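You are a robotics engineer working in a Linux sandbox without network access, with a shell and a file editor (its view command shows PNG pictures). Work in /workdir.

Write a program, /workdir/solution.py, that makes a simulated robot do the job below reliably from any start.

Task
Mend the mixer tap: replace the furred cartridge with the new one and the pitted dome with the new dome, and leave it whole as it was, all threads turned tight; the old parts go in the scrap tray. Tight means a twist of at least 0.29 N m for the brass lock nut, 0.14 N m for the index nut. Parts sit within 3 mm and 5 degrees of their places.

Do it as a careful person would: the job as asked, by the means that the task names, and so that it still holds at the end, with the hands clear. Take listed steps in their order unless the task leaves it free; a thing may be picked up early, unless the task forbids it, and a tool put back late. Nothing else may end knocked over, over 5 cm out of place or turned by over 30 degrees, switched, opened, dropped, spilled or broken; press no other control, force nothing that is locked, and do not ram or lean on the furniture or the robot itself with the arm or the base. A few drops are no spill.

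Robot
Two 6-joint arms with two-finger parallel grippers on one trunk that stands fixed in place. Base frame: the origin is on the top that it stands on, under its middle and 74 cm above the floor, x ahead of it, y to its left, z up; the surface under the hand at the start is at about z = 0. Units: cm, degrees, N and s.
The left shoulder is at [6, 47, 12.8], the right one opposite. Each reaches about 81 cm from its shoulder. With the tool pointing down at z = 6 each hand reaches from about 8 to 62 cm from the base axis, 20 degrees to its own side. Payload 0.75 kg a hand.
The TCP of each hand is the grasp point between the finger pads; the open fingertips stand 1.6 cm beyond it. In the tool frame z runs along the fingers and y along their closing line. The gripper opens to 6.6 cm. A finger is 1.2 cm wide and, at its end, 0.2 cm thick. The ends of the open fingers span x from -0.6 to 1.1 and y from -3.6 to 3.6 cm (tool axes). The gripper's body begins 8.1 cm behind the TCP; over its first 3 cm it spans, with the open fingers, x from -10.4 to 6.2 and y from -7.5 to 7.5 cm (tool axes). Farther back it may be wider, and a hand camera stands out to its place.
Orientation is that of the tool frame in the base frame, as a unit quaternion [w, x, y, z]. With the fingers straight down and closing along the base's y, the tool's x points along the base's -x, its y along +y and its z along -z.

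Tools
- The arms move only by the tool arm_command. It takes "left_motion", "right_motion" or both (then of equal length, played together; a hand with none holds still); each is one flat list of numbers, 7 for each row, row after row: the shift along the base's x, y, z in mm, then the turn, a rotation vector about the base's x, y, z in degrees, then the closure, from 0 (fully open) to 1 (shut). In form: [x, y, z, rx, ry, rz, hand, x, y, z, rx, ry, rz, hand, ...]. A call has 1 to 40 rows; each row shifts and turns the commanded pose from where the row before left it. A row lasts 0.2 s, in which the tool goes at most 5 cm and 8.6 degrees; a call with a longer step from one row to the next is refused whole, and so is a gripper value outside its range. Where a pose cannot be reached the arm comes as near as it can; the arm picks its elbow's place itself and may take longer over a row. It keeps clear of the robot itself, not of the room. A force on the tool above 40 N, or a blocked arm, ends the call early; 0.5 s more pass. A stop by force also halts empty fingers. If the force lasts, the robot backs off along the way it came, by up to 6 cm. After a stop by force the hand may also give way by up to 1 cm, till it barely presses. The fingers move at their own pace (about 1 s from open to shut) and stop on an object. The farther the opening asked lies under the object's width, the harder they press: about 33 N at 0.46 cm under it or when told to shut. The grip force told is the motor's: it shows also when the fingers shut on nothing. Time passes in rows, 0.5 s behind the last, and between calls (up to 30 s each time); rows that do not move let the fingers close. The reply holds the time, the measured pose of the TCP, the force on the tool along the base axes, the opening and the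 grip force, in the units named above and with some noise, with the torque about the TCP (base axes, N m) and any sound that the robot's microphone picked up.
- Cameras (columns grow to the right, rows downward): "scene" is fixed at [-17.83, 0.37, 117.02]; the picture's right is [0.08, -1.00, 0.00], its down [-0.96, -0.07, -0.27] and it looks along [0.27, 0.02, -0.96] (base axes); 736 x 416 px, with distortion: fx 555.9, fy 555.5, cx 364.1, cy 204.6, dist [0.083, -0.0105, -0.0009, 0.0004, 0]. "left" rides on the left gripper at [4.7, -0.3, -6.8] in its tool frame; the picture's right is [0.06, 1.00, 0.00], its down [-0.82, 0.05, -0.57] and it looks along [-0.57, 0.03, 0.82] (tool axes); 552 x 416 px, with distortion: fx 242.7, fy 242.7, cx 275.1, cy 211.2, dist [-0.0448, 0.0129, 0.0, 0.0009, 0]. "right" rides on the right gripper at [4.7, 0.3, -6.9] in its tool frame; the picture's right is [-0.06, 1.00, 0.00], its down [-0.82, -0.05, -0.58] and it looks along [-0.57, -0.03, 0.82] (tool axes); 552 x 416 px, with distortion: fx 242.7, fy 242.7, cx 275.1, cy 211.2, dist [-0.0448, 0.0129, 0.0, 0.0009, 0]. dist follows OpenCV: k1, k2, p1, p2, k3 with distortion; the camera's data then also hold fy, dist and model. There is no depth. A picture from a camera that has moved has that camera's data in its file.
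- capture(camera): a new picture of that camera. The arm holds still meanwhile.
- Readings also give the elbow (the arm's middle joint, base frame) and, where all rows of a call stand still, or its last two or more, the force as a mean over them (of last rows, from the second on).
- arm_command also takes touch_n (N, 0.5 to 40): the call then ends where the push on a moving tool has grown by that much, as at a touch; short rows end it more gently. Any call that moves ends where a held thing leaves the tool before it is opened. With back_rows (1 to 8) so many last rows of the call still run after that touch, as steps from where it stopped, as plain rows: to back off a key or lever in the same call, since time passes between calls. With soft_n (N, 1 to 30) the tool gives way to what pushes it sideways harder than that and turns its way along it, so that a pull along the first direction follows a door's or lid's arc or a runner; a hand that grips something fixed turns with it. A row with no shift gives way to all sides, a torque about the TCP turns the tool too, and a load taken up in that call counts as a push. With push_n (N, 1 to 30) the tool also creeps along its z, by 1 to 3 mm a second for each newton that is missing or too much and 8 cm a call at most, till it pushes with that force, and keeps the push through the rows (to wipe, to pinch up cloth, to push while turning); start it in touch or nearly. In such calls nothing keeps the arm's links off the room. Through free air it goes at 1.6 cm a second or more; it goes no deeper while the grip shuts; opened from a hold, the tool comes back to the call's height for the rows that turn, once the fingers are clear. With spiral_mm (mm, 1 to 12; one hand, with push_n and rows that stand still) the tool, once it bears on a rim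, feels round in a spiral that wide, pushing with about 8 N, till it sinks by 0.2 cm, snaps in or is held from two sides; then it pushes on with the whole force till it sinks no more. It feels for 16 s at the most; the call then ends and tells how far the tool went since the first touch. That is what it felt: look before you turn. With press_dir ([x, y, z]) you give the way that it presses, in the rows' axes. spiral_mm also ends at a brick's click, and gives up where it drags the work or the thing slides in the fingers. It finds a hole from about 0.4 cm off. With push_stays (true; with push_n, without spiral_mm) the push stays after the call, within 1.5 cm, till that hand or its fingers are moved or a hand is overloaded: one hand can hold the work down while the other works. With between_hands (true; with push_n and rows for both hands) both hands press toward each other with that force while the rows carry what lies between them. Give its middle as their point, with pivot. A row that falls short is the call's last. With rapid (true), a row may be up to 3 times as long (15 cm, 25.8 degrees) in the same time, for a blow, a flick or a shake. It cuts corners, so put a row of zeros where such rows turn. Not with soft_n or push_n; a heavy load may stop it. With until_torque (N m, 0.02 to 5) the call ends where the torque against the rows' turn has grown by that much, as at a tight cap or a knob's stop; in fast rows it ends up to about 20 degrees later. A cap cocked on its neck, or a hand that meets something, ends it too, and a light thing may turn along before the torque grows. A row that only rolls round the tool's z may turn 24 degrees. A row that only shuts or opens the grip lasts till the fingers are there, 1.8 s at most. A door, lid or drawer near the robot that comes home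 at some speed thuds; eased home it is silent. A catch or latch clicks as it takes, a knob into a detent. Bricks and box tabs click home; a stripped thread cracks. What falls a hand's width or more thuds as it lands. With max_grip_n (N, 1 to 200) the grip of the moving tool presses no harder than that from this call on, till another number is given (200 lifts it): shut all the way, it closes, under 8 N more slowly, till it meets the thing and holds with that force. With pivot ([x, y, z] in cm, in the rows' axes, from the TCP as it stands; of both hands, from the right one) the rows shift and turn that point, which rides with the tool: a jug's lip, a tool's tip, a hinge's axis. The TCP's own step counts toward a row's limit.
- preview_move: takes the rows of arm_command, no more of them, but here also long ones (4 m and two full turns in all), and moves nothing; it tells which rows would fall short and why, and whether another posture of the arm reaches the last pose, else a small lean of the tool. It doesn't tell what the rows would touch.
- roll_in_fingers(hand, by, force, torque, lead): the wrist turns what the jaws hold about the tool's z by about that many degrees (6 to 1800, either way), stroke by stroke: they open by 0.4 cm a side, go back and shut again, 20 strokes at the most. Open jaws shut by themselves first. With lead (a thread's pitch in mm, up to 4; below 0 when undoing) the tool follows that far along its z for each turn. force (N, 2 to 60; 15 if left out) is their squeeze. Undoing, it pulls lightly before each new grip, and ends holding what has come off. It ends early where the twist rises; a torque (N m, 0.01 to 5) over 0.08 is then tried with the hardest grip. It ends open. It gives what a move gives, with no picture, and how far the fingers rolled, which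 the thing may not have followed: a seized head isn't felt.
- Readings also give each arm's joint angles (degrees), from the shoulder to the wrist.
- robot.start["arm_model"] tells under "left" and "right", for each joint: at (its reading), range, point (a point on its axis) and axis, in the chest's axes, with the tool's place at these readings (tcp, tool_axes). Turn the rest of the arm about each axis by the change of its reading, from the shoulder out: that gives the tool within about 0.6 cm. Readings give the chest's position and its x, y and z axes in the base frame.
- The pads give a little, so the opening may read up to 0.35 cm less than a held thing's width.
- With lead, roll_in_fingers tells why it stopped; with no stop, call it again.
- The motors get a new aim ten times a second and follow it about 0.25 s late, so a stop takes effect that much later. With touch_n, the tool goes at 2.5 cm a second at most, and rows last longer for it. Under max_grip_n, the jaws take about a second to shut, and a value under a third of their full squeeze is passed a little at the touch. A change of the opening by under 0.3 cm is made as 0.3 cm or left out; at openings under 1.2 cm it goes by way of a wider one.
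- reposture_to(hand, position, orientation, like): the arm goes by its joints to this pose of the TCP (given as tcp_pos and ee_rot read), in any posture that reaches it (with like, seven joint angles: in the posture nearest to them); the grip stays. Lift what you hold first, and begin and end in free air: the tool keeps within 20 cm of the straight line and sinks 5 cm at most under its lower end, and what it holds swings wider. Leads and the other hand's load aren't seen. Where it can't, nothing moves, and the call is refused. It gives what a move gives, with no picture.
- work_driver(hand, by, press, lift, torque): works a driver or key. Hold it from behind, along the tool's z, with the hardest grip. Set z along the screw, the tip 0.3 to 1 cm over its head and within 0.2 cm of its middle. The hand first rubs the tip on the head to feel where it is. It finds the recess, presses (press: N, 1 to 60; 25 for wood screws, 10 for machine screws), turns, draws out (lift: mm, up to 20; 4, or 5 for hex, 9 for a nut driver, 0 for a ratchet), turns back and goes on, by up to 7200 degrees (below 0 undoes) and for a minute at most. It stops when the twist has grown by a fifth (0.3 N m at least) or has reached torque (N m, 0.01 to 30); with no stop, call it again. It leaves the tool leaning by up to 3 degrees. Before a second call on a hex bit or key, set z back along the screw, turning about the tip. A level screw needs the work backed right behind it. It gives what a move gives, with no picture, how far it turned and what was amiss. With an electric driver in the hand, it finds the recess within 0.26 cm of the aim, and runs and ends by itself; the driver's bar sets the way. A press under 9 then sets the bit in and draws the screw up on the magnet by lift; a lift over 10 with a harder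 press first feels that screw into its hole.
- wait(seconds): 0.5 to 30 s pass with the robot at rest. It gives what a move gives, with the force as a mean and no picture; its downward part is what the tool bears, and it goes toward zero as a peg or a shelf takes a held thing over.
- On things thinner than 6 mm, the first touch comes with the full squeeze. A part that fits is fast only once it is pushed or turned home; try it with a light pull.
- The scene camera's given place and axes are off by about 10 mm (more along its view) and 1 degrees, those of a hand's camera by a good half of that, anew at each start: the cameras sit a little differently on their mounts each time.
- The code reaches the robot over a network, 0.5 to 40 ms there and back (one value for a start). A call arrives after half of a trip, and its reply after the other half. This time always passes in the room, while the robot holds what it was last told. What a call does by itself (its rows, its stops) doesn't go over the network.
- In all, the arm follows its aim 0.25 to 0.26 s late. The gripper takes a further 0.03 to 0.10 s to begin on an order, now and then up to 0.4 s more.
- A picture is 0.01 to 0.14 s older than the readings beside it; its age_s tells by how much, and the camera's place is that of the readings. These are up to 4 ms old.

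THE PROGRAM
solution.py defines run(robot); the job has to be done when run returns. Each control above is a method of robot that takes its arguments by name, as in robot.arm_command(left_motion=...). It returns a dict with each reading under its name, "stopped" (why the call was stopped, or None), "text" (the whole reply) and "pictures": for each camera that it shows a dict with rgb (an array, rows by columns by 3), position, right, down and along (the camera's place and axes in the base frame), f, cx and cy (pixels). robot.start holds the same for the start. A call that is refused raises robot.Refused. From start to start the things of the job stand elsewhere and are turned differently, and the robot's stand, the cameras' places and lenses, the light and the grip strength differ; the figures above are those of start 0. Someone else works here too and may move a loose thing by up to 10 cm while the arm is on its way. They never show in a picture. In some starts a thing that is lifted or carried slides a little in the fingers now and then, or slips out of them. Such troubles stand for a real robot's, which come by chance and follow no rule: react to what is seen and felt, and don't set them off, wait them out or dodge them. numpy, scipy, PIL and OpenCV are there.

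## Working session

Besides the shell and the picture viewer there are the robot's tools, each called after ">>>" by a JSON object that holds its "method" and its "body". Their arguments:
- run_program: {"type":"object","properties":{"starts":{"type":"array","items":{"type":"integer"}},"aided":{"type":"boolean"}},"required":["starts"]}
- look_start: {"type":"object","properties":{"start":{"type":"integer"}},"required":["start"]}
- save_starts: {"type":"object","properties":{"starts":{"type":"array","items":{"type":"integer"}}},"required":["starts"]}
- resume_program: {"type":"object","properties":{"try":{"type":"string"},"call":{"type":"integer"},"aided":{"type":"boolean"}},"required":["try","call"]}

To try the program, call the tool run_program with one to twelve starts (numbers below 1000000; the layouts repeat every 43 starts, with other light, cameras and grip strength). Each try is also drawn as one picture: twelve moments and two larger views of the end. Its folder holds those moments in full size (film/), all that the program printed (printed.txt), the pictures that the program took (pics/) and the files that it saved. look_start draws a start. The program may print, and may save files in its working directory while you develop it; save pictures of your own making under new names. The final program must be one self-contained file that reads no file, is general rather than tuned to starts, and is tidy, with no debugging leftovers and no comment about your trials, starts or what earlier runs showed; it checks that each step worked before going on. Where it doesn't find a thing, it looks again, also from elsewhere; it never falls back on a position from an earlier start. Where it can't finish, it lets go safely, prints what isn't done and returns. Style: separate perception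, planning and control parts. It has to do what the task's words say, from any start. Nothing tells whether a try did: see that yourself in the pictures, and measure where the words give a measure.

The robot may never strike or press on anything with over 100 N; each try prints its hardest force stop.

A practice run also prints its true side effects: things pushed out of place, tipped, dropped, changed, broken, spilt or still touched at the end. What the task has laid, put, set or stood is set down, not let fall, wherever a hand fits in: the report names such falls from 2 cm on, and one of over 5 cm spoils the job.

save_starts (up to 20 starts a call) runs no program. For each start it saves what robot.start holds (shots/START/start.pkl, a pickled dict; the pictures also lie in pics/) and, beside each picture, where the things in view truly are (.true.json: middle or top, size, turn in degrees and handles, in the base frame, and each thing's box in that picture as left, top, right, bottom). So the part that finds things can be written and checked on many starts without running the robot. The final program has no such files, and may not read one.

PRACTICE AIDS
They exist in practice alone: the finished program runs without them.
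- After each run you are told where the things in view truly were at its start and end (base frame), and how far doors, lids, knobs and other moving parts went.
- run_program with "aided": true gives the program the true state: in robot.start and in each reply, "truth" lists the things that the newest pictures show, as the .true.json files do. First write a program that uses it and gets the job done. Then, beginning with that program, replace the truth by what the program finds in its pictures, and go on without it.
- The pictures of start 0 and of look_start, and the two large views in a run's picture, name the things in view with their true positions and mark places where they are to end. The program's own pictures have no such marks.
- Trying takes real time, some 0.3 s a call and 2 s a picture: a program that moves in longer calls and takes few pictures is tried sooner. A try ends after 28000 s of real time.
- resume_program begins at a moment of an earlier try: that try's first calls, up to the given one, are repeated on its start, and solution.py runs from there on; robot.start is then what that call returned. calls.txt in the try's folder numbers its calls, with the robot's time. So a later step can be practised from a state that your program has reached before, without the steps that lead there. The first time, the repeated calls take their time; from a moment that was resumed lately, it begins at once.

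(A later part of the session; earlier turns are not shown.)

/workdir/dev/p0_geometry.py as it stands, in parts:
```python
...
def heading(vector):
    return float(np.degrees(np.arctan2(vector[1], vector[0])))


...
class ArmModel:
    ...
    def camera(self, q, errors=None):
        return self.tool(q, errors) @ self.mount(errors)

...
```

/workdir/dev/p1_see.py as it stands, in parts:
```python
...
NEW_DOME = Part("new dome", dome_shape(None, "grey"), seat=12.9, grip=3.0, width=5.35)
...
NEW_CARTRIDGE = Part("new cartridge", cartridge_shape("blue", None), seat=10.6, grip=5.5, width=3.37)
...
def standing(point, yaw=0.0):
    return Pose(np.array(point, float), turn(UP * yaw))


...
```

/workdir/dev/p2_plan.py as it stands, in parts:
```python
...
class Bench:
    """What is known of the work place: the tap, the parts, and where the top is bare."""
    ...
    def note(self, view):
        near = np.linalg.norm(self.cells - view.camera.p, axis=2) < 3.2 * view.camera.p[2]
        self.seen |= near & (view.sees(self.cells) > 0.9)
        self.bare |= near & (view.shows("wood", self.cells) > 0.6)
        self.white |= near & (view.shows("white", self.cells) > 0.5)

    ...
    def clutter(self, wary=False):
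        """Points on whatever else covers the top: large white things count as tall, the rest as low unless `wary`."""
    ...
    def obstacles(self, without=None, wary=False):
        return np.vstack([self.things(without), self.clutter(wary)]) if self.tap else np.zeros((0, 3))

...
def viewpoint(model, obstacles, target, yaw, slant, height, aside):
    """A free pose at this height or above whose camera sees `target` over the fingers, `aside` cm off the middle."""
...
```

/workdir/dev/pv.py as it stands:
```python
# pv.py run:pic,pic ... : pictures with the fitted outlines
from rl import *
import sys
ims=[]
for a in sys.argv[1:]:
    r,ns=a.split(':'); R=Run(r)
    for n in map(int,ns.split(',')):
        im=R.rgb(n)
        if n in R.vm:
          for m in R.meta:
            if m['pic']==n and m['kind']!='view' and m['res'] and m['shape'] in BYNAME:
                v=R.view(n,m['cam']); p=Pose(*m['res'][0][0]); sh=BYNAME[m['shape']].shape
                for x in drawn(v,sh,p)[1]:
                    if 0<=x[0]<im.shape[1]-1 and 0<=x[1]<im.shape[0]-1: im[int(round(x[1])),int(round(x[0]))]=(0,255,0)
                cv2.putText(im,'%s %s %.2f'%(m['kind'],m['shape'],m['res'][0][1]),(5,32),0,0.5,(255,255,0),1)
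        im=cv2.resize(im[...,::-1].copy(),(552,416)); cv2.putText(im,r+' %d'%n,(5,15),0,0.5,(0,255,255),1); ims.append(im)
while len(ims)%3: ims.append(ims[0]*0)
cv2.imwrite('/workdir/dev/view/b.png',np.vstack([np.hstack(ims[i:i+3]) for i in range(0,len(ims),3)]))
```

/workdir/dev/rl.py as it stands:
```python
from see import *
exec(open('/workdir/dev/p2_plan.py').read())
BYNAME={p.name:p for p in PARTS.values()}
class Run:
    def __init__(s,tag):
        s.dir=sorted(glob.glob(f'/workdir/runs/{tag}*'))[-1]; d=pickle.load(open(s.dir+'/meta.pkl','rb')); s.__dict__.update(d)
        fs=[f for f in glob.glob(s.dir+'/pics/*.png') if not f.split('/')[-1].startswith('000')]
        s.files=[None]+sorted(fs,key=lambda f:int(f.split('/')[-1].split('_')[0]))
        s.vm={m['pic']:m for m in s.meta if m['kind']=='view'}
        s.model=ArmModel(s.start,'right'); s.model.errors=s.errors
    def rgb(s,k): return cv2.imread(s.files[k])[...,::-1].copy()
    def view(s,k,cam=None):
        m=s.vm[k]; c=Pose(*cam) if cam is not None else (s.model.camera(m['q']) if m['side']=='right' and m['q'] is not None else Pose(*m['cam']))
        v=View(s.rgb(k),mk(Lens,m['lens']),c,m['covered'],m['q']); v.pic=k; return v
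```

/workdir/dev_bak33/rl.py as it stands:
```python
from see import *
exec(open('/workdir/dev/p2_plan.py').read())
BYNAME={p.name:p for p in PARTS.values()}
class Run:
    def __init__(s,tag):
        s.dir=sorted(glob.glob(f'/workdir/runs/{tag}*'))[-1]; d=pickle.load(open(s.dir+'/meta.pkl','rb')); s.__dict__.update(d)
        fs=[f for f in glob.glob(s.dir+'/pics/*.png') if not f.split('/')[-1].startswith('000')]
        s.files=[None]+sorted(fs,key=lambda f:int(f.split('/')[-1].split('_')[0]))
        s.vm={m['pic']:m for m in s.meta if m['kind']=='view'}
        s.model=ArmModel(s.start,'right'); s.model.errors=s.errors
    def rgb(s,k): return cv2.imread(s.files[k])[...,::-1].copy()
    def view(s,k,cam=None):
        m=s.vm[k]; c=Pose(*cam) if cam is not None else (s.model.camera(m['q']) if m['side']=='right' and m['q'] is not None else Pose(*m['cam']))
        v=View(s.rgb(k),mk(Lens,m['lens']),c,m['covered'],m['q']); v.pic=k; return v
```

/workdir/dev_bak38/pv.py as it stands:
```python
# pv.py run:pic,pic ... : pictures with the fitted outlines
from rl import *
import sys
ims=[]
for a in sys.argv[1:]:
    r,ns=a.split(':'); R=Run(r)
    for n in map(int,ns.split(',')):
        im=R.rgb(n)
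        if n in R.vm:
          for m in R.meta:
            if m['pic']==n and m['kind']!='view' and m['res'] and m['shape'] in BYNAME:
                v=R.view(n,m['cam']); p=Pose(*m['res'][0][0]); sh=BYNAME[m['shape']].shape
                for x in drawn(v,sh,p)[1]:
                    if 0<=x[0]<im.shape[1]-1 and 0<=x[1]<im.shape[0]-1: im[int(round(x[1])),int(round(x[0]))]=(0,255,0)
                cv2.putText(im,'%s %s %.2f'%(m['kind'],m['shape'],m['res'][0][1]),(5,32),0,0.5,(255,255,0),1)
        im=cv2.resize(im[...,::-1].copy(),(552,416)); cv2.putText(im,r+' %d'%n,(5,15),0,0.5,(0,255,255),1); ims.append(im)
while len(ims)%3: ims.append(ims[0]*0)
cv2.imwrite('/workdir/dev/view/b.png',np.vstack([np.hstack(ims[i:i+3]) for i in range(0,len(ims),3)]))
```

```bash
cd /workdir/dev && for s in 0 3 9; do echo == $s; grep -vE "settle|slide|close |fit_tap|fit_fing|TEXT" ../runs/040_start$s/log.txt | cut -c1-220 | head -60; done
```

```text
== 0
   0 > survey
  32  > calibrate [17.6  -4.73  0.  ]/0 20.00 index nut 19.70
  46      find 11 index nut [[19.63 -5.24 18.79]/-0 s0.35]
  46      find 12 index nut [[19.22 -5.87 19.39]/-0 s0.40]
  46      find 13 index nut [[19.   -6.5  20.26]/0 s0.63]
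  46      find 14 index nut [[19.19 -6.38 19.92]/0 s0.56]
  66  swing 1.84 -> None
  66 TAP [19.02 -5.23  0.  ]/1 true [19. -5.  0.] lever 121.0 tray [ 26.65 -38.13   0.  ]/90 [26.5, -38.0, 1.3] [('new cartridge', array([ 7.41, -9.37, -0.09]), [7.4, -9.0, 5.0]), ('new dome', array([ 33.24, -14.39,  -0.
  66 > remove index nut
  66  > detach index nut
  66   > grip_on_tap index nut -44.79
  70    see_on_tap index nut -> [19.01 -5.25 19.66]/121 s0.65 TRUE [19.  -5.  19.7] tilt 0 err [-0.02 -0.01 -0.04]
  86   > unscrew index nut
 181   inspect -> True index nut hold [-0.02 -0.01  1.95] pitch -0.1 s0.75 TRUE [18.9 -5.3 21.8] tilt 1 err [-0.02 -0.02  0.01]
 185  SPILL index nut [ 17.69 -24.13   4.13]
 187  > free_hand
 190  > pick index nut
 190   > stand_up index nut
 190    > locate index nut
 190     > seek_fallen index nut [ 17.73 -24.11   0.  ]/0
 199      find_covered [23, 24, 25] [(17.0, -22.0), (36.8, -12.9), (35.3, -10.8), (4.9, -6.6), (2.0, -5.7), (23.7, 7.7)]
 274      find_covered [23, 24, 25, 26, 27, 28, 29, 30, 31, 32, 33, 34, 35, 36, 37, 38, 39, 40, 41, 42, 43, 44, 45, 46, 47] [(59.1, -63.5), (56.5, -50.8), (-10.1, -45.6), (-11.7, -43.3), (-2.8, -28.8)]
 274     > seek_standing index nut [ 17.73 -24.11   0.  ]/0
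 278         find 48 index nut [[ 21.67 -32.42   0.  ]/0 s0.00, [ 24.23 -32.45  -0.  ]/0 s0.00, [ 26.48 -32.44  -0.  ]/0 s0.00]
 281         find 49 index nut [[ 23.93 -32.35  -0.  ]/0 s0.00, [ 21.8 -32.4  -0. ]/-0 s0.00, [ 22.48 -32.15   0.  ]/-0 s0.00]
 284         find 50 index nut [[ 21.47 -32.55  -0.  ]/-0 s0.00, [ 21.5  -37.21  -0.  ]/-0 s0.00, [ 21.34 -34.54  -0.  ]/-0 s0.00]
 288         find 51 index nut []
 291         find 52 index nut []
 295         find 53 index nut []
 298         find 54 index nut [[  0.06 -27.58   0.  ]/-0 s0.00, [ 7.2  -8.71 -0.01]/-0 s0.00, [ 8.69 -8.06 -0.  ]/-0 s0.00]
 301         find 55 index nut [[ 7.41 -8.53 -0.  ]/-0 s0.00, [ 7.32 -8.23  0.01]/0 s0.00, [ 21.62 -32.02  -0.  ]/-0 s0.00]
 304         find 56 index nut [[ -2.04 -28.78  -0.  ]/-0 s0.00, [  0.75 -27.11   0.  ]/-0 s0.00, [ -1.91 -29.91   0.  ]/-0 s0.00]
 307         find 57 index nut [[ 7.37 -9.33  0.  ]/0 s0.00, [ 7.19 -7.22 -0.  ]/-0 s0.00, [ 5.59 -6.35 -0.  ]/-0 s0.00]
 310         find 58 index nut [[ 32.05 -32.65  -0.  ]/-0 s0.00, [ 31.99 -44.14  -0.  ]/0 s0.00, [ 22.01 -32.63  -0.  ]/0 s0.00]
 313         find 59 index nut [[ 31.5  -32.92   0.  ]/-0 s0.00, [ 32.05 -31.84  -0.  ]/0 s0.00, [ 31.55 -44.13   0.  ]/-0 s0.00]
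 317         find 60 index nut []
 322         find 61 index nut []
 326         find 62 index nut [[ 8.02 -8.39 -0.01]/-0 s0.00, [ 8.14 -7.22 -0.  ]/0 s0.00, [ 6.53 -7.49  0.  ]/0 s0.00]
 329         find 63 index nut [[ 5.56 -7.25  0.01]/0 s0.00, [ 7.62 -9.38 -0.  ]/0 s0.00, [ 6.67 -8.2   0.  ]/0 s0.00]
 332         find 64 index nut [[ 4.24 -8.76  0.01]/-0 s0.00, [ 2.93 -9.31  0.01]/0 s0.00, [ 4.23 -9.92  0.01]/0 s0.00]
 335         find 65 index nut [[ 6.86 -9.54 -0.  ]/-0 s0.00, [  6.68 -11.38   0.02]/0 s0.00, [ 6.55 -9.47 -0.01]/-0 s0.00]
 339         find 66 index nut [[ -0.55 -30.26  -0.01]/0 s0.02, [  1.9 -29.7   0. ]/-0 s0.00, [ -0.33 -31.83  -0.01]/0 s0.00]
 343         find 67 index nut [[ -2.35 -28.56   0.  ]/-0 s0.00, [ -2.65 -30.25  -0.  ]/0 s0.00, [ -2.66 -29.45  -0.  ]/0 s0.00]
 348         find 68 index nut [[ 33.51 -45.52   0.01]/-0 s0.00, [ 20.28 -29.67   0.  ]/-0 s0.00, [ 33.75 -33.8    0.  ]/-0 s0.00]
 352         find 69 index nut [[  7.5  -11.19   0.01]/-0 s0.00, [  8.94 -10.67  -0.01]/-0 s0.00, [ 27.12 -31.33  -0.  ]/0 s0.00]
 356         find 70 index nut [[  1.69 -30.76   0.  ]/-0 s0.00, [  2.02 -28.47   0.  ]/0 s0.00, [  1.94 -28.26   0.  ]/-0 s0.00]
 359         find 71 index nut [[ 21.72 -45.03  -0.  ]/0 s0.00, [ 21.24 -31.17  -0.  ]/0 s0.00, [ 21.77 -34.66  -0.  ]/-0 s0.00]
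 360         find 72 index nut [[  7.74 -11.29   0.  ]/-0 s0.00, [ -2.91 -29.74  -0.  ]/-0 s0.00, [  6.36 -10.41  -0.  ]/0 s0.00]
 360     !! TROUBLE in locate the index nut is not to be seen p [ 26.14 -14.05  23.98] w 4.9
 360  > free_hand
 362  > pick index nut
 362   > stand_up index nut
 362    > locate index nut
 362     > seek_fallen index nut [ 17.73 -24.11   0.  ]/0
 372      find_covered [73, 74, 75] [(8.9, -44.8), (16.9, -22.0), (35.7, -11.4), (2.0, -5.7), (22.4, 7.9)]
 447      find_covered [73, 74, 75, 76, 77, 78, 79, 80, 81, 82, 83, 84, 85, 86, 87, 88, 89, 90, 91, 92, 93, 94, 95, 96, 97] [(59.1, -63.6), (56.7, -51.0), (11.5, -46.7), (-7.7, -45.5), (8.9, -45.3), (-11.7, -43.3), (-2.7
 447     > seek_standing index nut [ 17.73 -24.11   0.  ]/0
 451         find 98 index nut [[ 21.69 -32.37   0.  ]/0 s0.00, [ 23.97 -32.4    0.  ]/-0 s0.00, [ 26.72 -32.41   0.  ]/-0 s0.00]
 454         find 99 index nut [[ 21.65 -34.8    0.  ]/-0 s0.00, [ 24.19 -32.32  -0.  ]/-0 s0.00, [ 21.63 -33.9   -0.  ]/0 s0.00]
 457         find 100 index nut [[ 21.42 -32.3    0.  ]/0 s0.00, [ 21.54 -37.11  -0.  ]/-0 s0.00, [ 29.19 -32.65   0.  ]/0 s0.00]
== 3
   0 > survey
  32  > calibrate [17.09 -3.98  0.  ]/0 20.00 index nut 19.70
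  46      find 11 index nut [[19.96 -3.83 18.79]/3 s0.40]
  46      find 12 index nut [[19.41 -4.55 19.25]/3 s0.49]
  46      find 13 index nut [[19.33 -5.01 19.81]/3 s0.73]
  46      find 14 index nut [[19.36 -5.07 19.66]/3 s0.61]
  66  swing -0.02 -> None
  66 TAP [18.93 -4.9   0.  ]/0 true [19. -5.  0.] lever 119.7 tray [ 26.8  -37.73   0.  ]/99 [26.9, -38.0, 1.3] [('new cartridge', array([ 9.41, -6.68, -0.05]), [9.5, -6.8, 5.0]), ('new dome', array([ 29.22, -22.07,   0.
  66 > remove index nut
  66  > detach index nut
  66   > grip_on_tap index nut -44.55
  70    see_on_tap index nut -> [18.93 -4.92 19.67]/120 s0.67 TRUE [19.  -5.  19.7] tilt 0 err [ 0.   -0.02 -0.03]
  80   > unscrew index nut
 174   inspect -> True index nut hold [-0.04 -0.02  1.93] pitch -0.2 s0.79 TRUE [19.  -4.9 22. ] tilt 0 err [ 0.05 -0.09 -0.03]
 177  SPILL index nut [ 17.56 -22.78   4.12]
 179  > free_hand
 182  > pick index nut
 182   > stand_up index nut
 182    > locate index nut
 182     > seek_fallen index nut [ 17.58 -22.76   0.  ]/0
 191      find_covered [23, 24, 25] [(16.2, -23.7), (38.9, -4.5), (23.1, 8.2)]
 264      find_covered [23, 24, 25, 26, 27, 28, 29, 30, 31, 32, 33, 34, 35, 36, 37, 38, 39, 40, 41, 42, 43, 44, 45, 46] [(59.1, -62.2), (56.6, -49.7), (61.1, -48.4), (12.4, -46.3), (9.5, -45.6), (-9.2, -45.2), (-10.3, -4
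 264     > seek_standing index nut [ 17.58 -22.76   0.  ]/0
 267         find 47 index nut [[ 20.98 -33.    -0.01]/0 s0.00, [ 31.9 -31.    0. ]/0 s0.00, [ 22.09 -32.67   0.  ]/-0 s0.00]
 270         find 48 index nut [[ 20.96 -33.25   0.  ]/0 s0.00, [ 21.72 -32.87   0.  ]/0 s0.00]
 273         find 49 index nut [[ 24.73 -32.38   0.  ]/-0 s0.00, [ 20.94 -33.05  -0.01]/0 s0.00, [ 26.4  -32.12   0.  ]/0 s0.00]
 277         find 50 index nut []
 280         find 51 index nut []
 283         find 52 index nut [[ 8.82 -4.52 -0.  ]/-0 s0.00, [10.69 -4.1   0.  ]/-0 s0.00, [10.7  -4.09  0.  ]/0 s0.00]
 286         find 53 index nut [[  0.45 -26.93  -0.  ]/-0 s0.00, [10.75 -5.49 -0.  ]/-0 s0.00, [ 9.48 -4.81  0.  ]/0 s0.00]
 290         find 54 index nut [[ 9.6  -5.62 -0.  ]/-0 s0.00, [ 8.01 -5.21  0.  ]/0 s0.00, [ 9.05 -4.02  0.  ]/0 s0.00]
 293         find 55 index nut [[ -2.27 -28.39  -0.  ]/0 s0.00, [  0.86 -30.52  -0.  ]/0 s0.00, [  0.64 -30.55  -0.  ]/-0 s0.00]
 296         find 56 index nut [[ 8.9  -6.29  0.  ]/-0 s0.00, [ 9.68 -4.12  0.  ]/-0 s0.00, [ 8.05 -3.    0.  ]/-0 s0.00]
 300         find 57 index nut [[ 33.23 -42.61   0.  ]/-0 s0.00, [ 31.32 -31.36   0.  ]/-0 s0.00, [ 22.66 -32.71  -0.  ]/0 s0.00]
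 303         find 58 index nut [[ 31.48 -31.58  -0.  ]/-0 s0.00, [ 31.24 -30.55   0.  ]/0 s0.00, [ 31.26 -30.44  -0.  ]/0 s0.00]
 307         find 59 index nut [[41.42  0.03  0.  ]/0 s0.00]
 310         find 60 index nut [[ 9.85 -6.06 -0.  ]/0 s0.00, [ 9.87 -6.05  0.  ]/0 s0.00, [ 9.71 -6.02 -0.  ]/0 s0.00]
 313         find 61 index nut [[10.45 -4.26  0.  ]/0 s0.00, [ 8.84 -6.54 -0.  ]/-0 s0.00, [ 9.29 -7.03 -0.01]/-0 s0.00]
 317         find 62 index nut [[ 9.06 -7.05 -0.01]/-0 s0.00, [ 6.77 -5.31  0.  ]/0 s0.00, [ 7.68 -3.96 -0.01]/-0 s0.00]
 320         find 63 index nut [[ 8.74 -6.7   0.  ]/-0 s0.00, [ 8.82 -7.37 -0.01]/0 s0.00, [ 9.01 -8.53  0.02]/0 s0.00]
 324         find 64 index nut [[ -1.16 -29.4   -0.  ]/-0 s0.01, [  0.45 -27.38  -0.  ]/-0 s0.00, [  1.32 -28.08  -0.  ]/0 s0.00]
 327         find 65 index nut [[ -1.91 -29.15  -0.  ]/-0 s0.00, [ -2.65 -27.9   -0.  ]/0 s0.00, [ -2.81 -29.93   0.  ]/0 s0.00]
 330         find 66 index nut [[11.71 -8.86  0.  ]/0 s0.00, [11.69 -8.82  0.  ]/-0 s0.00, [11.7  -8.82 -0.  ]/-0 s0.00]
 334         find 67 index nut [[ 9.67 -8.86 -0.  ]/0 s0.00, [11.18 -7.83 -0.  ]/0 s0.00, [ 8.87 -6.79  0.01]/0 s0.00]
 338         find 68 index nut [[  1.76 -28.45  -0.  ]/-0 s0.00, [  1.73 -28.29   0.  ]/0 s0.00, [11.17 -5.9  -0.  ]/-0 s0.00]
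 342         find 69 index nut [[ 22.66 -45.36  -0.  ]/-0 s0.00, [ 20.7  -31.77  -0.01]/0 s0.00, [ 20.71 -31.78  -0.01]/0 s0.00]
 343         find 70 index nut [[  3.93 -31.06  -0.  ]/0 s0.00, [  4.11 -30.22  -0.  ]/0 s0.00, [11.3  -7.12  0.  ]/0 s0.00]
 343     !! TROUBLE in locate the index nut is not to be seen p [ 26.04 -13.54  23.94] w 4.85
 343  > free_hand
 345  > pick index nut
 345   > stand_up index nut
 345    > locate index nut
 345     > seek_fallen index nut [ 17.58 -22.76   0.  ]/0
 354      find_covered [71, 72, 73] [(16.2, -23.7), (38.4, -4.1), (35.5, -0.2), (35.6, 3.0), (-5.9, 3.6), (21.6, 8.0)]
 425      find_covered [71, 72, 73, 74, 75, 76, 77, 78, 79, 80, 81, 82, 83, 84, 85, 86, 87, 88, 89, 90, 91, 92, 93, 94] [(59.2, -62.2), (56.6, -50.5), (9.7, -45.6), (12.4, -46.1), (-10.3, -42.0), (-0.1, -31.5), (38.6, -3
 425     > seek_standing index nut [ 17.58 -22.76   0.  ]/0
 429         find 95 index nut [[ 20.98 -33.07  -0.  ]/0 s0.00, [ 31.99 -31.09  -0.  ]/-0 s0.00, [ 22.05 -32.94  -0.  ]/0 s0.00]
 432         find 96 index nut [[ 21.01 -33.27   0.  ]/0 s0.00]
 435         find 97 index nut [[ 20.9  -32.98  -0.01]/-0 s0.00, [ 31.99 -31.53  -0.  ]/0 s0.00, [ 21.57 -36.45  -0.  ]/-0 s0.00]
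 439         find 98 index nut []
== 9
   0 > survey
  32  > calibrate [35.16 -4.72  0.  ]/0 20.00 index nut 19.70
  46      find 11 index nut [[33.87 -3.8  19.14]/0 s0.43]
  46      find 12 index nut [[33.58 -4.   19.11]/0 s0.48]
  46      find 13 index nut [[33.36 -4.4  19.62]/-0 s0.71]
  46      find 14 index nut [[33.4  -4.49 19.77]/-0 s0.69]
  67  swing 0.63 -> None
  67 TAP [34.   -4.59  0.  ]/1 true [34. -5.  0.] lever 121.4 tray [ 37.53 -37.47   0.  ]/84 [37.2, -37.9, 1.3] [('new cartridge', array([ 31.69, -17.7 ,  -0.08]), [31.4, -18.4, 5.0]), ('new dome', array([ 49.55, -11.8 ,
  67 > remove index nut
  67  > detach index nut
  67   > grip_on_tap index nut -60.93
  72    see_on_tap index nut -> [34.   -4.55 19.74]/121 s0.70 TRUE [34.  -5.  19.7] tilt 0 err [0.   0.04 0.04]
  85   > unscrew index nut
 173   inspect -> True index nut hold [-0.01 -0.01  1.83] pitch -0.5 s0.81 TRUE [33.9 -5.  22.2] tilt 1 err [ 0.06 -0.02  0.02]
 176  SPILL index nut [20.57 -6.52  4.48]
 178  > free_hand
 181  > pick index nut
 181   > stand_up index nut
 181    > locate index nut
 181     > seek_fallen index nut [20.57 -6.52  0.  ]/0
 190      find_covered [23, 24, 25] [(15.8, -26.0), (53.0, -13.9), (19.2, -6.8), (-7.0, 5.5), (34.6, 5.5)]
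 254      find_covered [23, 24, 25, 26, 27, 28, 29, 30, 31, 32, 33, 34, 35, 36, 37, 38, 39, 40, 41, 42, 43, 44, 45] [(16.6, -47.2), (15.2, -31.5)]
 254     > seek_standing index nut [20.57 -6.52  0.  ]/0
 258         find 46 index nut [[ 31.2  -18.24  -0.  ]/0 s0.00, [ 33.66 -19.57  -0.  ]/0 s0.00, [ 34.22 -17.89  -0.01]/0 s0.00]
 261         find 47 index nut []
 264         find 48 index nut []
 269         find 49 index nut [[42.65 18.65  0.01]/0 s0.00]
 272         find 50 index nut [[ 33.57 -16.05  -0.  ]/0 s0.00]
 275         find 51 index nut [[59.93 10.43  0.  ]/0 s0.00, [58.21 11.21 -0.  ]/-0 s0.00, [57.36 10.65 -0.01]/-0 s0.00]
 278         find 52 index nut [[ 31.65 -17.14   0.  ]/0 s0.00, [ 34.69 -16.53  -0.  ]/-0 s0.00, [ 34.77 -17.91  -0.  ]/-0 s0.00]
 281         find 53 index nut [[ 15.82 -26.78  -0.  ]/0 s0.00, [ 17.46 -28.99  -0.  ]/0 s0.00, [ 13.98 -27.29  -0.  ]/0 s0.00]
 284         find 54 index nut [[ 13.45 -29.24  -0.  ]/0 s0.00, [ 16.9  -27.06  -0.  ]/0 s0.00, [ 13.69 -29.74  -0.  ]/0 s0.00]
 287         find 55 index nut [[ 14.76 -30.7   -0.  ]/0 s0.00, [ 16.51 -30.33  -0.  ]/0 s0.00, [ 13.21 -28.43  -0.  ]/0 s0.00]
 290         find 56 index nut [[ 31.43 -18.4   -0.  ]/-0 s0.00, [ 32.59 -16.08   0.  ]/0 s0.00, [ 31.1  -18.42   0.  ]/0 s0.00]
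 293         find 57 index nut [[ 31.93 -42.79  -0.  ]/-0 s0.00, [ 43.07 -32.95  -0.  ]/0 s0.00, [ 42.5  -43.88  -0.  ]/-0 s0.00]
 297         find 58 index nut []
 301         find 59 index nut []
 304         find 60 index nut [[ 33.43 -16.79   0.  ]/-0 s0.00, [ 33.17 -18.45   0.01]/0 s0.00, [ 31.46 -18.5   -0.  ]/0 s0.00]
 307         find 61 index nut [[ 44.12 -32.33   0.  ]/-0 s0.00]
 310         find 62 index nut []
 314         find 63 index nut [[ 13.22 -28.37  -0.01]/0 s0.00, [ 31.15 -18.12   0.01]/0 s0.00, [ 16.74 -28.05  -0.01]/-0 s0.00]
 317         find 64 index nut [[ 15.15 -27.6    0.  ]/-0 s0.00, [ 30.9  -17.42   0.  ]/-0 s0.00, [ 30.84 -17.34   0.  ]/0 s0.00]
 320         find 65 index nut [[ 31.8  -18.45   0.  ]/0 s0.00, [ 36.57 -22.85   0.02]/0 s0.00, [ 45.25 -43.57   0.01]/-0 s0.00]
 323         find 66 index nut [[ 15.19 -27.25  -0.01]/0 s0.00, [ 31.99 -42.59   0.  ]/-0 s0.00, [ 13.14 -29.17  -0.  ]/0 s0.00]
 326         find 67 index nut [[ 31.57 -19.57   0.01]/-0 s0.00, [ 31.67 -17.72   0.01]/-0 s0.00, [ 33.34 -29.96  -0.01]/0 s0.00]
 327         find 68 index nut [[ 33.33 -18.71   0.  ]/0 s0.00, [ 15.26 -27.77   0.  ]/0 s0.00, [ 17.84 -27.96  -0.  ]/-0 s0.00]
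 327     !! TROUBLE in locate the index nut is not to be seen p [ 41.12 -12.95  24.13] w 4.89
 327  > free_hand
 329  > pick index nut
 329   > stand_up index nut
 329    > locate index nut
 329     > seek_fallen index nut [20.57 -6.52  0.  ]/0
 338      find_covered [69, 70, 71] [(15.8, -26.0), (35.7, -19.6), (35.1, -18.2), (53.0, -13.8), (19.1, -6.8), (-6.7, 5.4), (34.5, 5.5)]
 404      find_covered [69, 70, 71, 72, 73, 74, 75, 76, 77, 78, 79, 80, 81, 82, 83, 84, 85, 86, 87, 88, 89, 90, 91] [(16.6, -48.3), (5.0, -37.3), (15.4, -31.5), (17.6, -30.0), (16.0, -30.3), (17.6, -27.8)]
 404     > seek_standing index nut [20.57 -6.52  0.  ]/0
 407         find 92 index nut [[ 31.25 -18.3   -0.01]/-0 s0.00, [ 33.64 -19.47  -0.  ]/-0 s0.00, [ 34.54 -17.98  -0.  ]/-0 s0.00]
 410         find 93 index nut []
 413         find 94 index nut [[ 33.46 -18.34   0.  ]/0 s0.00, [ 33.63 -18.4   -0.  ]/0 s0.00, [ 33.77 -18.45  -0.  ]/-0 s0.00]
 418         find 95 index nut [[42.57 18.31  0.01]/-0 s0.00]
 421         find 96 index nut [[ 33.64 -15.94  -0.  ]/0 s0.00, [ 34.38 -16.99  -0.  ]/0 s0.00]
```

```bash
cd /workdir/dev && grep -vE "fit_tap|fit_fing" ../runs/040_start7/log.txt | cut -c1-240 | head -150
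```

```text
   0 > survey
  32  > calibrate [24.67  1.36  0.  ]/0 20.00 index nut 19.70
  46      find 11 index nut [[23.97  2.3  18.6 ]/1 s0.41]
  46      find 12 index nut [[23.43  0.4  19.67]/2 s0.53]
  46      find 13 index nut [[23.48  0.55 19.52]/2 s0.69]
  46      find 14 index nut [[23.24  0.18 20.41]/2 s0.63]
  67  swing -1.24 -> None
  67 TAP [23.97 -0.05  0.  ]/-1 true [24.  0.  0.] lever 119.7 tray [ 22.03 -31.94   0.  ]/55 [22.5, -31.9, 1.3] [('new cartridge', array([ 36.31, -11.53,  -0.1 ]), [36.4, -11.4, 5.0]), ('new dome', array([15.  , -6.94, -0.09]), [15.1, -7.0
  67 > remove index nut
  67  > detach index nut
  67   > grip_on_tap index nut -48.46
  71    see_on_tap index nut -> [23.97 -0.06 19.66]/120 s0.66 TRUE [24.   0.  19.7] tilt 0 err [-0.   -0.01 -0.04]
  83    slide [23.97 -0.05 21.7 ]/y-48/t0 4.00 -> -0.02 p [23.88 -0.09 21.68] F [ 4.9 13.8  4.3]
  86    close 30.00 -> 2.27
  86   > unscrew index nut
  99    close 30.00 -> 2.30
 112    close 30.00 -> 2.30
 126    close 30.00 -> 2.30
 144    close 30.00 -> 2.30
 156    close 30.00 -> 2.24
 173    close 30.00 -> 2.27
 181    slide [24.04 -0.01 23.63]/y-221/t0 7.00 -> -0.10 p [24.15  0.03 23.73] F [ 5.2 13.5  5. ]
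 184   inspect -> True index nut hold [-0.   -0.02  2.  ] pitch -0.7 s0.80 TRUE [24.2  0.1 21.6] tilt 0 err [ 0.03  0.   -0.05]
 188  SPILL index nut [ 39.66 -24.18   4.17]
 190  > free_hand
 193  > pick index nut
 193   > stand_up index nut
 193    > locate index nut
 193     > seek_fallen index nut [ 39.6  -24.31   0.  ]/0
 202      find_covered [23, 24, 25] [(62.3, -46.4), (40.8, -24.1), (36.4, -8.1)]
 261      find_covered [23, 24, 25, 26, 27, 28, 29, 30, 31, 32, 33, 34, 35, 36, 37, 38, 39, 40, 41, 42, 43] [(58.1, -70.4), (64.1, -56.3), (61.4, -43.4), (-2.5, 5.5)]
 261     > seek_standing index nut [ 39.6  -24.31   0.  ]/0
 264         find 44 index nut [[ 40.73 -24.12  -0.01]/0 s0.57, [ 35.82 -11.46   0.  ]/-0 s0.00, [ 30.19 -30.01  -0.  ]/0 s0.00]
 264   plan_pick right index nut [ 40.73 -24.12  -0.01]/0 -> [ 40.73 -24.12   1.99]/y30/t0 room 5.3
 264   > grip index nut [ 40.73 -24.12  -0.01]/0 [ 40.73 -24.12   1.99]/y30/t0
 269       find 45 index nut [[ 40.75 -24.16   0.07]/0 s0.70]
 269    measure index nut [ 40.73 -24.12  -0.01]/0 3.00 -> [ 40.75 -24.16   0.07]/0 TRUE [ 41.  -23.8   0. ] tilt 0 err [-0.22 -0.31  0.07]
 276    slide [ 40.75 -24.16   2.07]/y30/t0 4.00 -> -0.00 p [ 40.81 -24.23   2.07] F [1.1 0.6 2.9]
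 282    close 30.00 -> 2.27
 285   inspect -> True index nut hold [ 0.02 -0.01  2.05] pitch -0.0 s0.75 TRUE [ 41.  -23.8   4.1] tilt 0 err [-0.17 -0.27  0.11]
 285  > park
 285   plan_put [ 38. -24.   0.] None -> [ 38. -24.   0.]/-0
 290   > set_down [ 38. -24.   0.]/-0
 294    inspect -> True index nut hold [ 0.01 -0.01  2.04] pitch -0.3 s0.76 TRUE [ 38.2 -23.7   3.4] tilt 0 err [-0.26 -0.2   0.05]
 302    slide [ 38.02 -23.99   1.04]/y30/t0 3.00 -> 1.06 p [ 38.23 -23.82   2.11] F [2.3 0.6 6.1]
 307       find 49 index nut [[ 38.22 -23.82   0.03]/0 s0.69]
 307    measure index nut [ 38.22 -23.82   0.  ]/-0 2.00 -> [ 38.22 -23.82   0.03]/0 TRUE [ 38.4 -23.6   0. ] tilt 0 err [-0.15 -0.17  0.03]
 307 > remove lever
 307  > detach lever
 307   > grip_on_tap lever 119.71
 314    see_on_tap lever -> [23.97 -0.06 17.2 ]/120 s0.67 TRUE [24.02  0.01 17.3 ] tilt 0 err [-0.03 -0.02 -0.1 ]
 321    slide [23.97 -0.05 19.3 ]/y-240/t0 4.00 -> 0.03 p [24.    0.04 19.33] F [ 4.3 11.8  3.7]
 327    close 30.00 -> 4.32
 332   TEXT arm_command ['heard: pop']
 334   slide [23.98 -0.02 20.81]/y-240/t0 30.00 -> -0.19 p [23.99  0.01 21.  ] F [ 3.  10.9  0.8]
 337   inspect -> True lever hold [ 0.04 -0.01  2.03] pitch -0.1 s0.66 TRUE [24.02  0.11 20.8 ] tilt 0 err [ 0.06  0.01 -0.09]
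 337  > park
 337   plan_put [ 47. -29.   0.] 23.70 -> [ 47. -29.   0.]/24
 342   > set_down [ 47. -29.   0.]/24
 344    TEXT arm_command ['heard: thud', 'stopped in row 8 (right hand): the held thing left the tool; the commanded pose is now the measured one']
 344    !! TROUBLE in set_down the part left the fingers p [ 46.95 -28.88  14.54] w 0.0
 344  > free_hand
 349  > pick lever
 349   > stand_up lever
 349    > locate lever
 349     > seek_fallen lever [ 46.9  -28.89   0.  ]/0
 349     > seek_standing lever [ 46.9  -28.89   0.  ]/0
 352         find 53 lever [[ 38.91 -31.78  -0.02]/95 s0.42, [ 60.37 -42.86   0.  ]/-61 s0.03, [ 35.9  -15.93  -0.04]/107 s0.00]
 352   plan_pick right lever [ 38.91 -31.78  -0.02]/95 -> [ 38.91 -31.78   1.98]/y70/t0 room 2.9
 352   > grip lever [ 38.91 -31.78  -0.02]/95 [ 38.91 -31.78   1.98]/y70/t0
 357       find 54 lever [[ 38.93 -31.7    0.25]/-159 s0.35]
 357    measure lever [ 38.91 -31.78  -0.02]/95 3.00 -> [ 38.93 -31.7    0.25]/-159 TRUE [ 32.39 -32.64  -1.  ] tilt 175 err [6.57 0.99 1.25]
 364    slide [ 38.93 -31.7    2.25]/y70/t0 4.00 -> 0.33 p [ 38.99 -31.63   2.58] F [ 0.4  0.5 13.1]
 373    TEXT arm_command ['stopped in row 1 (right hand): the force on the tool passed its limit at 51 N (the readings are from after the stop); the commanded pose is now the measured one']
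 373    close 30.00 -> 5.82
 373    !! TROUBLE in grip the fingers don't hold the lever p [ 38.89 -31.6    2.6 ] w 5.82
 373  > free_hand
 378  > pick lever
 378   > stand_up lever
 378    > locate lever
 378     > seek_fallen lever [ 38.91 -31.78  -0.02]/95
 378     > seek_standing lever [ 38.91 -31.78  -0.02]/95
 381         find 55 lever [[ 39.1  -31.63   0.02]/-169 s0.44, [ 31.94 -32.22   0.02]/-3 s0.15]
 381   plan_pick right lever [ 39.1  -31.63   0.02]/-169 -> [ 39.1  -31.63   2.02]/y36/t10 room 2.4
 381   > grip lever [ 39.1  -31.63   0.02]/-169 [ 39.1  -31.63   2.02]/y36/t10
 386       find 56 lever [[ 38.91 -31.75   0.32]/-163 s0.37]
 386    measure lever [ 39.1  -31.63   0.02]/-169 3.00 -> [ 38.91 -31.75   0.32]/-163 TRUE [ 32.29 -32.54  -1.  ] tilt 175 err [6.64 0.85 1.32]
 395    slide [ 38.91 -31.75   2.32]/y36/t10 4.00 -> -0.18 p [ 38.75 -31.83   2.14] F [-5.7 -2.  -1. ]
 404    close 30.00 -> 4.35
 407   inspect -> True lever hold [ 0.48 -0.02  1.86] pitch 6.3 s0.31 TRUE [ 32.49 -32.54   2.9 ] tilt 175 err [6.53 0.84 1.27]
 407  > park
 407   plan_put [ 37. -39.   0.] 14.47 -> [ 37. -39.   0.]/14
 412   plan_put [ 46. -38.   0.] 12.68 -> [ 46. -38.   0.]/13
 415   plan_put [ 31. -48.   0.] -2.29 -> [ 31. -48.   0.]/-2
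 418   plan_put [ 42. -47.   0.] 0.00 -> [ 42. -47.   0.]/-0
 421   plan_put [ 24. -17.   0.] -20.98 -> [ 24. -17.   0.]/-21
 424   plan_put [ 37. -55.   0.] -14.47 -> [ 37. -55.   0.]/-14
 427   plan_put [ 49. -53.   0.] -7.94 -> [ 49. -53.   0.]/-8
 430   > set_down [ 49. -53.   0.]/-8
 434    inspect -> True lever hold [ 0.43 -0.01  1.85] pitch 4.4 s0.37 TRUE [ 56.2 -53.7   1.9] tilt 173 err [-7.32  0.78  1.47]
 444    slide [ 48.73 -53.1    0.88]/y-165/t4 3.00 -> 1.35 p [ 48.84 -53.08   2.23] F [ 5.8 -0.4  8.9]
 449       find 66 lever [[ 49.15 -52.76   0.08]/-7 s0.36]
 449    measure lever [ 49.13 -52.97   0.  ]/-8 2.00 -> [ 49.15 -52.76   0.08]/-7 TRUE [ 56.41 -53.64  -1.  ] tilt 175 err [-7.23  0.93  1.08]
 449 > discard pitted dome
 449  > detach pitted dome
 449   > grip_on_tap pitted dome 69.04
 456    see_on_tap pitted dome -> [24.01  0.   12.84]/120 s0.64 TRUE [24.   0.  12.9] tilt 0 err [ 0.04  0.06 -0.06]
 461    slide [23.97 -0.05 15.9 ]/y69/t0 4.00 -> 0.05 p [23.96 -0.08 15.95] F [ 4.8 12.9  1.2]
 462    close 30.00 -> 5.28
 466   slide [23.97 -0.14 17.43]/y69/t0 30.00 -> -0.15 p [23.99 -0.08 17.58] F [-1.2 -2.4 -3.3]
 469   inspect -> True pitted dome hold [-0.15 -0.01  3.08] pitch -1.1 s0.82 TRUE [24.1  0.2 21. ] tilt 0 err [0.05 0.08 0.  ]
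 473  SPILL pitted dome [ 12.56 -16.94   4.83]
 475  > free_hand
 478  > locate_tray
 484  > locate pitted dome
 484   > seek_fallen pitted dome [ 12.55 -16.94   0.  ]/0
 493    find_covered [71, 72, 73] [(21.0, -18.9), (33.3, -12.7), (39.6, -10.7), (40.9, -9.5), (24.5, 9.5)]
 551    find_covered [71, 72, 73, 74, 75, 76, 77, 78, 79, 80, 81, 82, 83, 84, 85, 86, 87, 88, 89, 90, 91] [(45.2, -71.7), (59.2, -70.5), (63.7, -56.2), (62.4, -43.5), (21.0, -18.5)]
 551   > seek_standing pitted dome [ 12.55 -16.94   0.  ]/0
 555       find 92 pitted dome [[ 20.71 -18.82  -0.09]/-0 s0.53, [ 16.63 -21.94   0.03]/-0 s0.01, [ 21.33 -24.    -0.01]/0 s0.00]
 555  > pick pitted dome
 555   > stand_up pitted dome
 555    > locate pitted dome
 555     > seek_fallen pitted dome [ 20.71 -18.82  -0.09]/-0
 564      find_covered [93, 94, 95] [(11.7, -37.3), (20.7, -19.0), (38.5, -9.2), (3.6, -5.0), (33.9, -5.7), (-3.7, 6.9)]
 622      find_covered [93, 94, 95, 96, 97, 98, 99, 100, 101, 102, 103, 104, 105, 106, 107, 108, 109, 110, 111, 112, 113] [(45.2, -71.7), (59.2, -70.5), (63.7, -56.2), (61.4, -43.6), (20.9, -18.5)]
 622     > seek_standing pitted dome [ 20.71 -18.82  -0.09]/-0
 625         find 114 pitted dome [[ 20.87 -18.73  -0.17]/-0 s0.59, [ 17.28 -17.15  -0.01]/0 s0.00, [ 15.77 -21.46  -0.02]/0 s0.00]
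 625   plan_pick right pitted dome [ 20.87 -18.73  -0.17]/-0 -> [ 20.87 -18.73   2.83]/y60/t0 room 2.7
 625   > grip pitted dome [ 20.87 -18.73  -0.17]/-0 [ 20.87 -18.73   2.83]/y60/t0
 630       find 115 pitted dome [[ 21.04 -18.71   0.03]/-0 s0.41, [ 23.81 -21.15  -0.31]/-0 s0.02]
 630    measure pitted dome [ 20.87 -18.73  -0.17]/-0 3.00 -> [ 21.04 -18.71   0.03]/-0 TRUE [ 20.8 -19.    0. ] tilt 180 err [0.27 0.35 0.03]
 636    slide [ 21.04 -18.71   3.03]/y60/t0 4.00 -> -0.10 p [ 21.1  -18.72   2.94] F [0.8 0.8 3.1]
 637    close 30.00 -> 5.31
 640   inspect -> True pitted dome hold [0.41 0.   2.43] pitch -0.7 s0.46 TRUE [ 20.9 -19.    3.9] tilt 180 err [-0.08  0.09  0.5 ]
 640  > scrap
 640   > locate_tray
 648   plan_put [ 22.31 -34.95   0.4 ] -> [ 22.31 -34.95   0.4 ]/45
 648   > set_down [ 22.31 -34.95   0.4 ]/45
 652    inspect -> True pitted dome hold [ 0.44 -0.    2.4 ] pitch -0.6 s0.60 TRUE [ 22.5 -35.2   3.2] tilt 179 err [-0.46  0.06  0.68]
 657    slide [ 22.18 -34.5    1.8 ]/y-255/t1 3.00 -> 1.59 p [ 22.19 -34.54   3.38] F [ 0.  -1.1 14.6]
 662       find 120 pitted dome [[ 22.45 -34.42   0.33]/45 s0.57]
 662    measure pitted dome [ 22.32 -34.98   0.4 ]/45 2.00 -> [ 22.45 -34.42   0.33]/45 TRUE [ 22.7 -34.9   0.4] tilt 180 err [-0.22  0.53 -0.07]
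 662 > remove lock nut
 662  > detach lock nut
 662   > grip_on_tap lock nut -48.46
 669    see_on_tap lock nut -> [23.95 -0.02 12.97]/120 s0.66 TRUE [24.  0. 13.] tilt 0 err [-0.02  0.03 -0.03]
 677    slide [23.97 -0.05 15.7 ]/y-48/t0 4.00 -> -0.21 p [23.92 -0.01 15.49] F [ 4.2 11.1  1.9]
 684    close 30.00 -> 4.67
 684   > unscrew lock nut
```

```bash
cd /workdir/runs && for d in $(ls -d 0[23]* 04*); do if [ -f $d/log.txt ] && grep -q "left the fingers" $d/log.txt; then echo "== $d"; grep -B3 "left the fingers p" $d/log.txt | grep -E "TROUBLE|^ *[0-9]+ +> " | cut -c1-170; fi; done; ls -d 0[23]* 04* | wc -l
```

```text
== 029_start0
 250    !! TROUBLE in unscrew the part left the fingers p [17.37 -4.93 22.12] w 0.0
== 029_start12
 163    !! TROUBLE in unscrew the part left the fingers p [27.16 -5.67 21.98] w 0.0
== 033_start1
 171    !! TROUBLE in slide the part left the fingers p [24.35 -0.29 25.15] w 0.0
== 033_start27
 772   !! TROUBLE in pick the part left the fingers p [ 40.05 -27.05   4.83] w 0.0
== 033_start4
 135    !! TROUBLE in slide the part left the fingers p [28.79 -5.25 25.39] w 0.0
== 034_start11
 536   !! TROUBLE in pick the part left the fingers p [ 24.57 -13.73   9.07] w 0.0
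== 035_start15
 597   !! TROUBLE in pick the part left the fingers p [ 36.87 -22.08   6.5 ] w 0.0
== 035_start20
 429   !! TROUBLE in slide the part left the fingers p [28.9  -4.26 21.12] w 0.0
== 035_start24
 412   !! TROUBLE in slide the part left the fingers p [19.02 -4.91 18.91] w 2.28
== 036_start31
 550   !! TROUBLE in pick the part left the fingers p [ 25.13 -22.75   6.64] w 0.0
== 037_start36
 526  > park
 532   > set_down [ 46. -27.   0.] -167.05
 534    !! TROUBLE in set_down the part left the fingers p [ 45.9  -26.84   5.98] w 1.25
== 038_start12
1206   !! TROUBLE in detach the part left the fingers p [28.96 -5.26 23.38] w 0.0
== 038_start36
 170  > park
 174   > set_down [ 36. -15.   0.] -152.34
 176    !! TROUBLE in set_down the part left the fingers p [ 35.79 -14.96  11.79] w 0.0
== 039_start3
 167   > set_down [ 16. -23.   0.]/-135
 169    !! TROUBLE in set_down the part left the fingers p [ 16.05 -23.     7.88] w 0.0
== 039_start7
 219   !! TROUBLE in detach the part left the fingers p [23.6  -0.01 24.14] w 0.0
== 040_start7
 342   > set_down [ 47. -29.   0.]/24
 344    !! TROUBLE in set_down the part left the fingers p [ 46.95 -28.88  14.54] w 0.0
96
```

```bash
cd /workdir/dev && cat > t11.py <<'EOF'
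from rl import *
import sys
R=Run('040_start0')
b=Bench()
print([k for k in R.vm][:30])
for k in range(1,26):
    if k in R.vm and R.vm[k]['q'] is not None:
        v=R.view(k)
        if v.camera.p[2]>20: b.note(v)
b.tap=standing(R.tap,1); b.lever_heading=121
b.tray=standing((26.65,-38.13,0),90)
b.loose={NEW_CARTRIDGE:standing((7.41,-9.37,0)),NEW_DOME:standing((33.24,-14.39,0))}
spot=np.array([17,-22,0.])
c=b.clutter()
print(len(c)); d=np.linalg.norm(c[:,:2]-spot[:2],axis=1); print(c[np.argsort(d)[:20]])
for wary in (False,True):
  ob=b.obstacles(wary=wary)
  for t in (-100,0,100):
    p=viewpoint(R.model,ob,spot,heading(spot-R.model.chain.shoulder)+t,20,7.6,0)
    print(wary,t,p and p.p)
EOF
python3 t11.py
```

```text
[2, 3, 4, 5, 6, 7, 8, 9, 10, 11, 12, 13, 14, 15, 16, 17, 18, 19, 20, 21, 22, 23, 24, 25, 26, 27, 28, 29, 30, 31]
6180
[[  3. -27.   3.]
 [  3. -28.   3.]
 [  2. -26.   3.]
 [  3. -29.   3.]
 [  2. -27.   3.]
 [  3. -30.   3.]
 [ 11. -37.   3.]
 [  2. -28.   3.]
 [  1. -26.   3.]
 [ 10. -37.   3.]
 [  2. -29.   3.]
 [ 12. -38.   3.]
 [  1. -27.   3.]
 [  2. -30.   3.]
 [  9. -37.   3.]
 [ 11. -38.   3.]
 [  1. -28.   3.]
 [  0. -26.   3.]
 [ 13. -39.   3.]
 [  1. -29.   3.]]
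False -100 [ 16.1 -21.4   7.6]
False 0 [ 16.56 -22.99   7.6 ]
False 100 [ 18.05 -22.26   7.6 ]
True -100 None
True 0 None
True 100 None
```

```bash
cd /workdir/dev && python3 pv.py 040_start7:53,54,55,56,57,66
```

```text
(no output)
```

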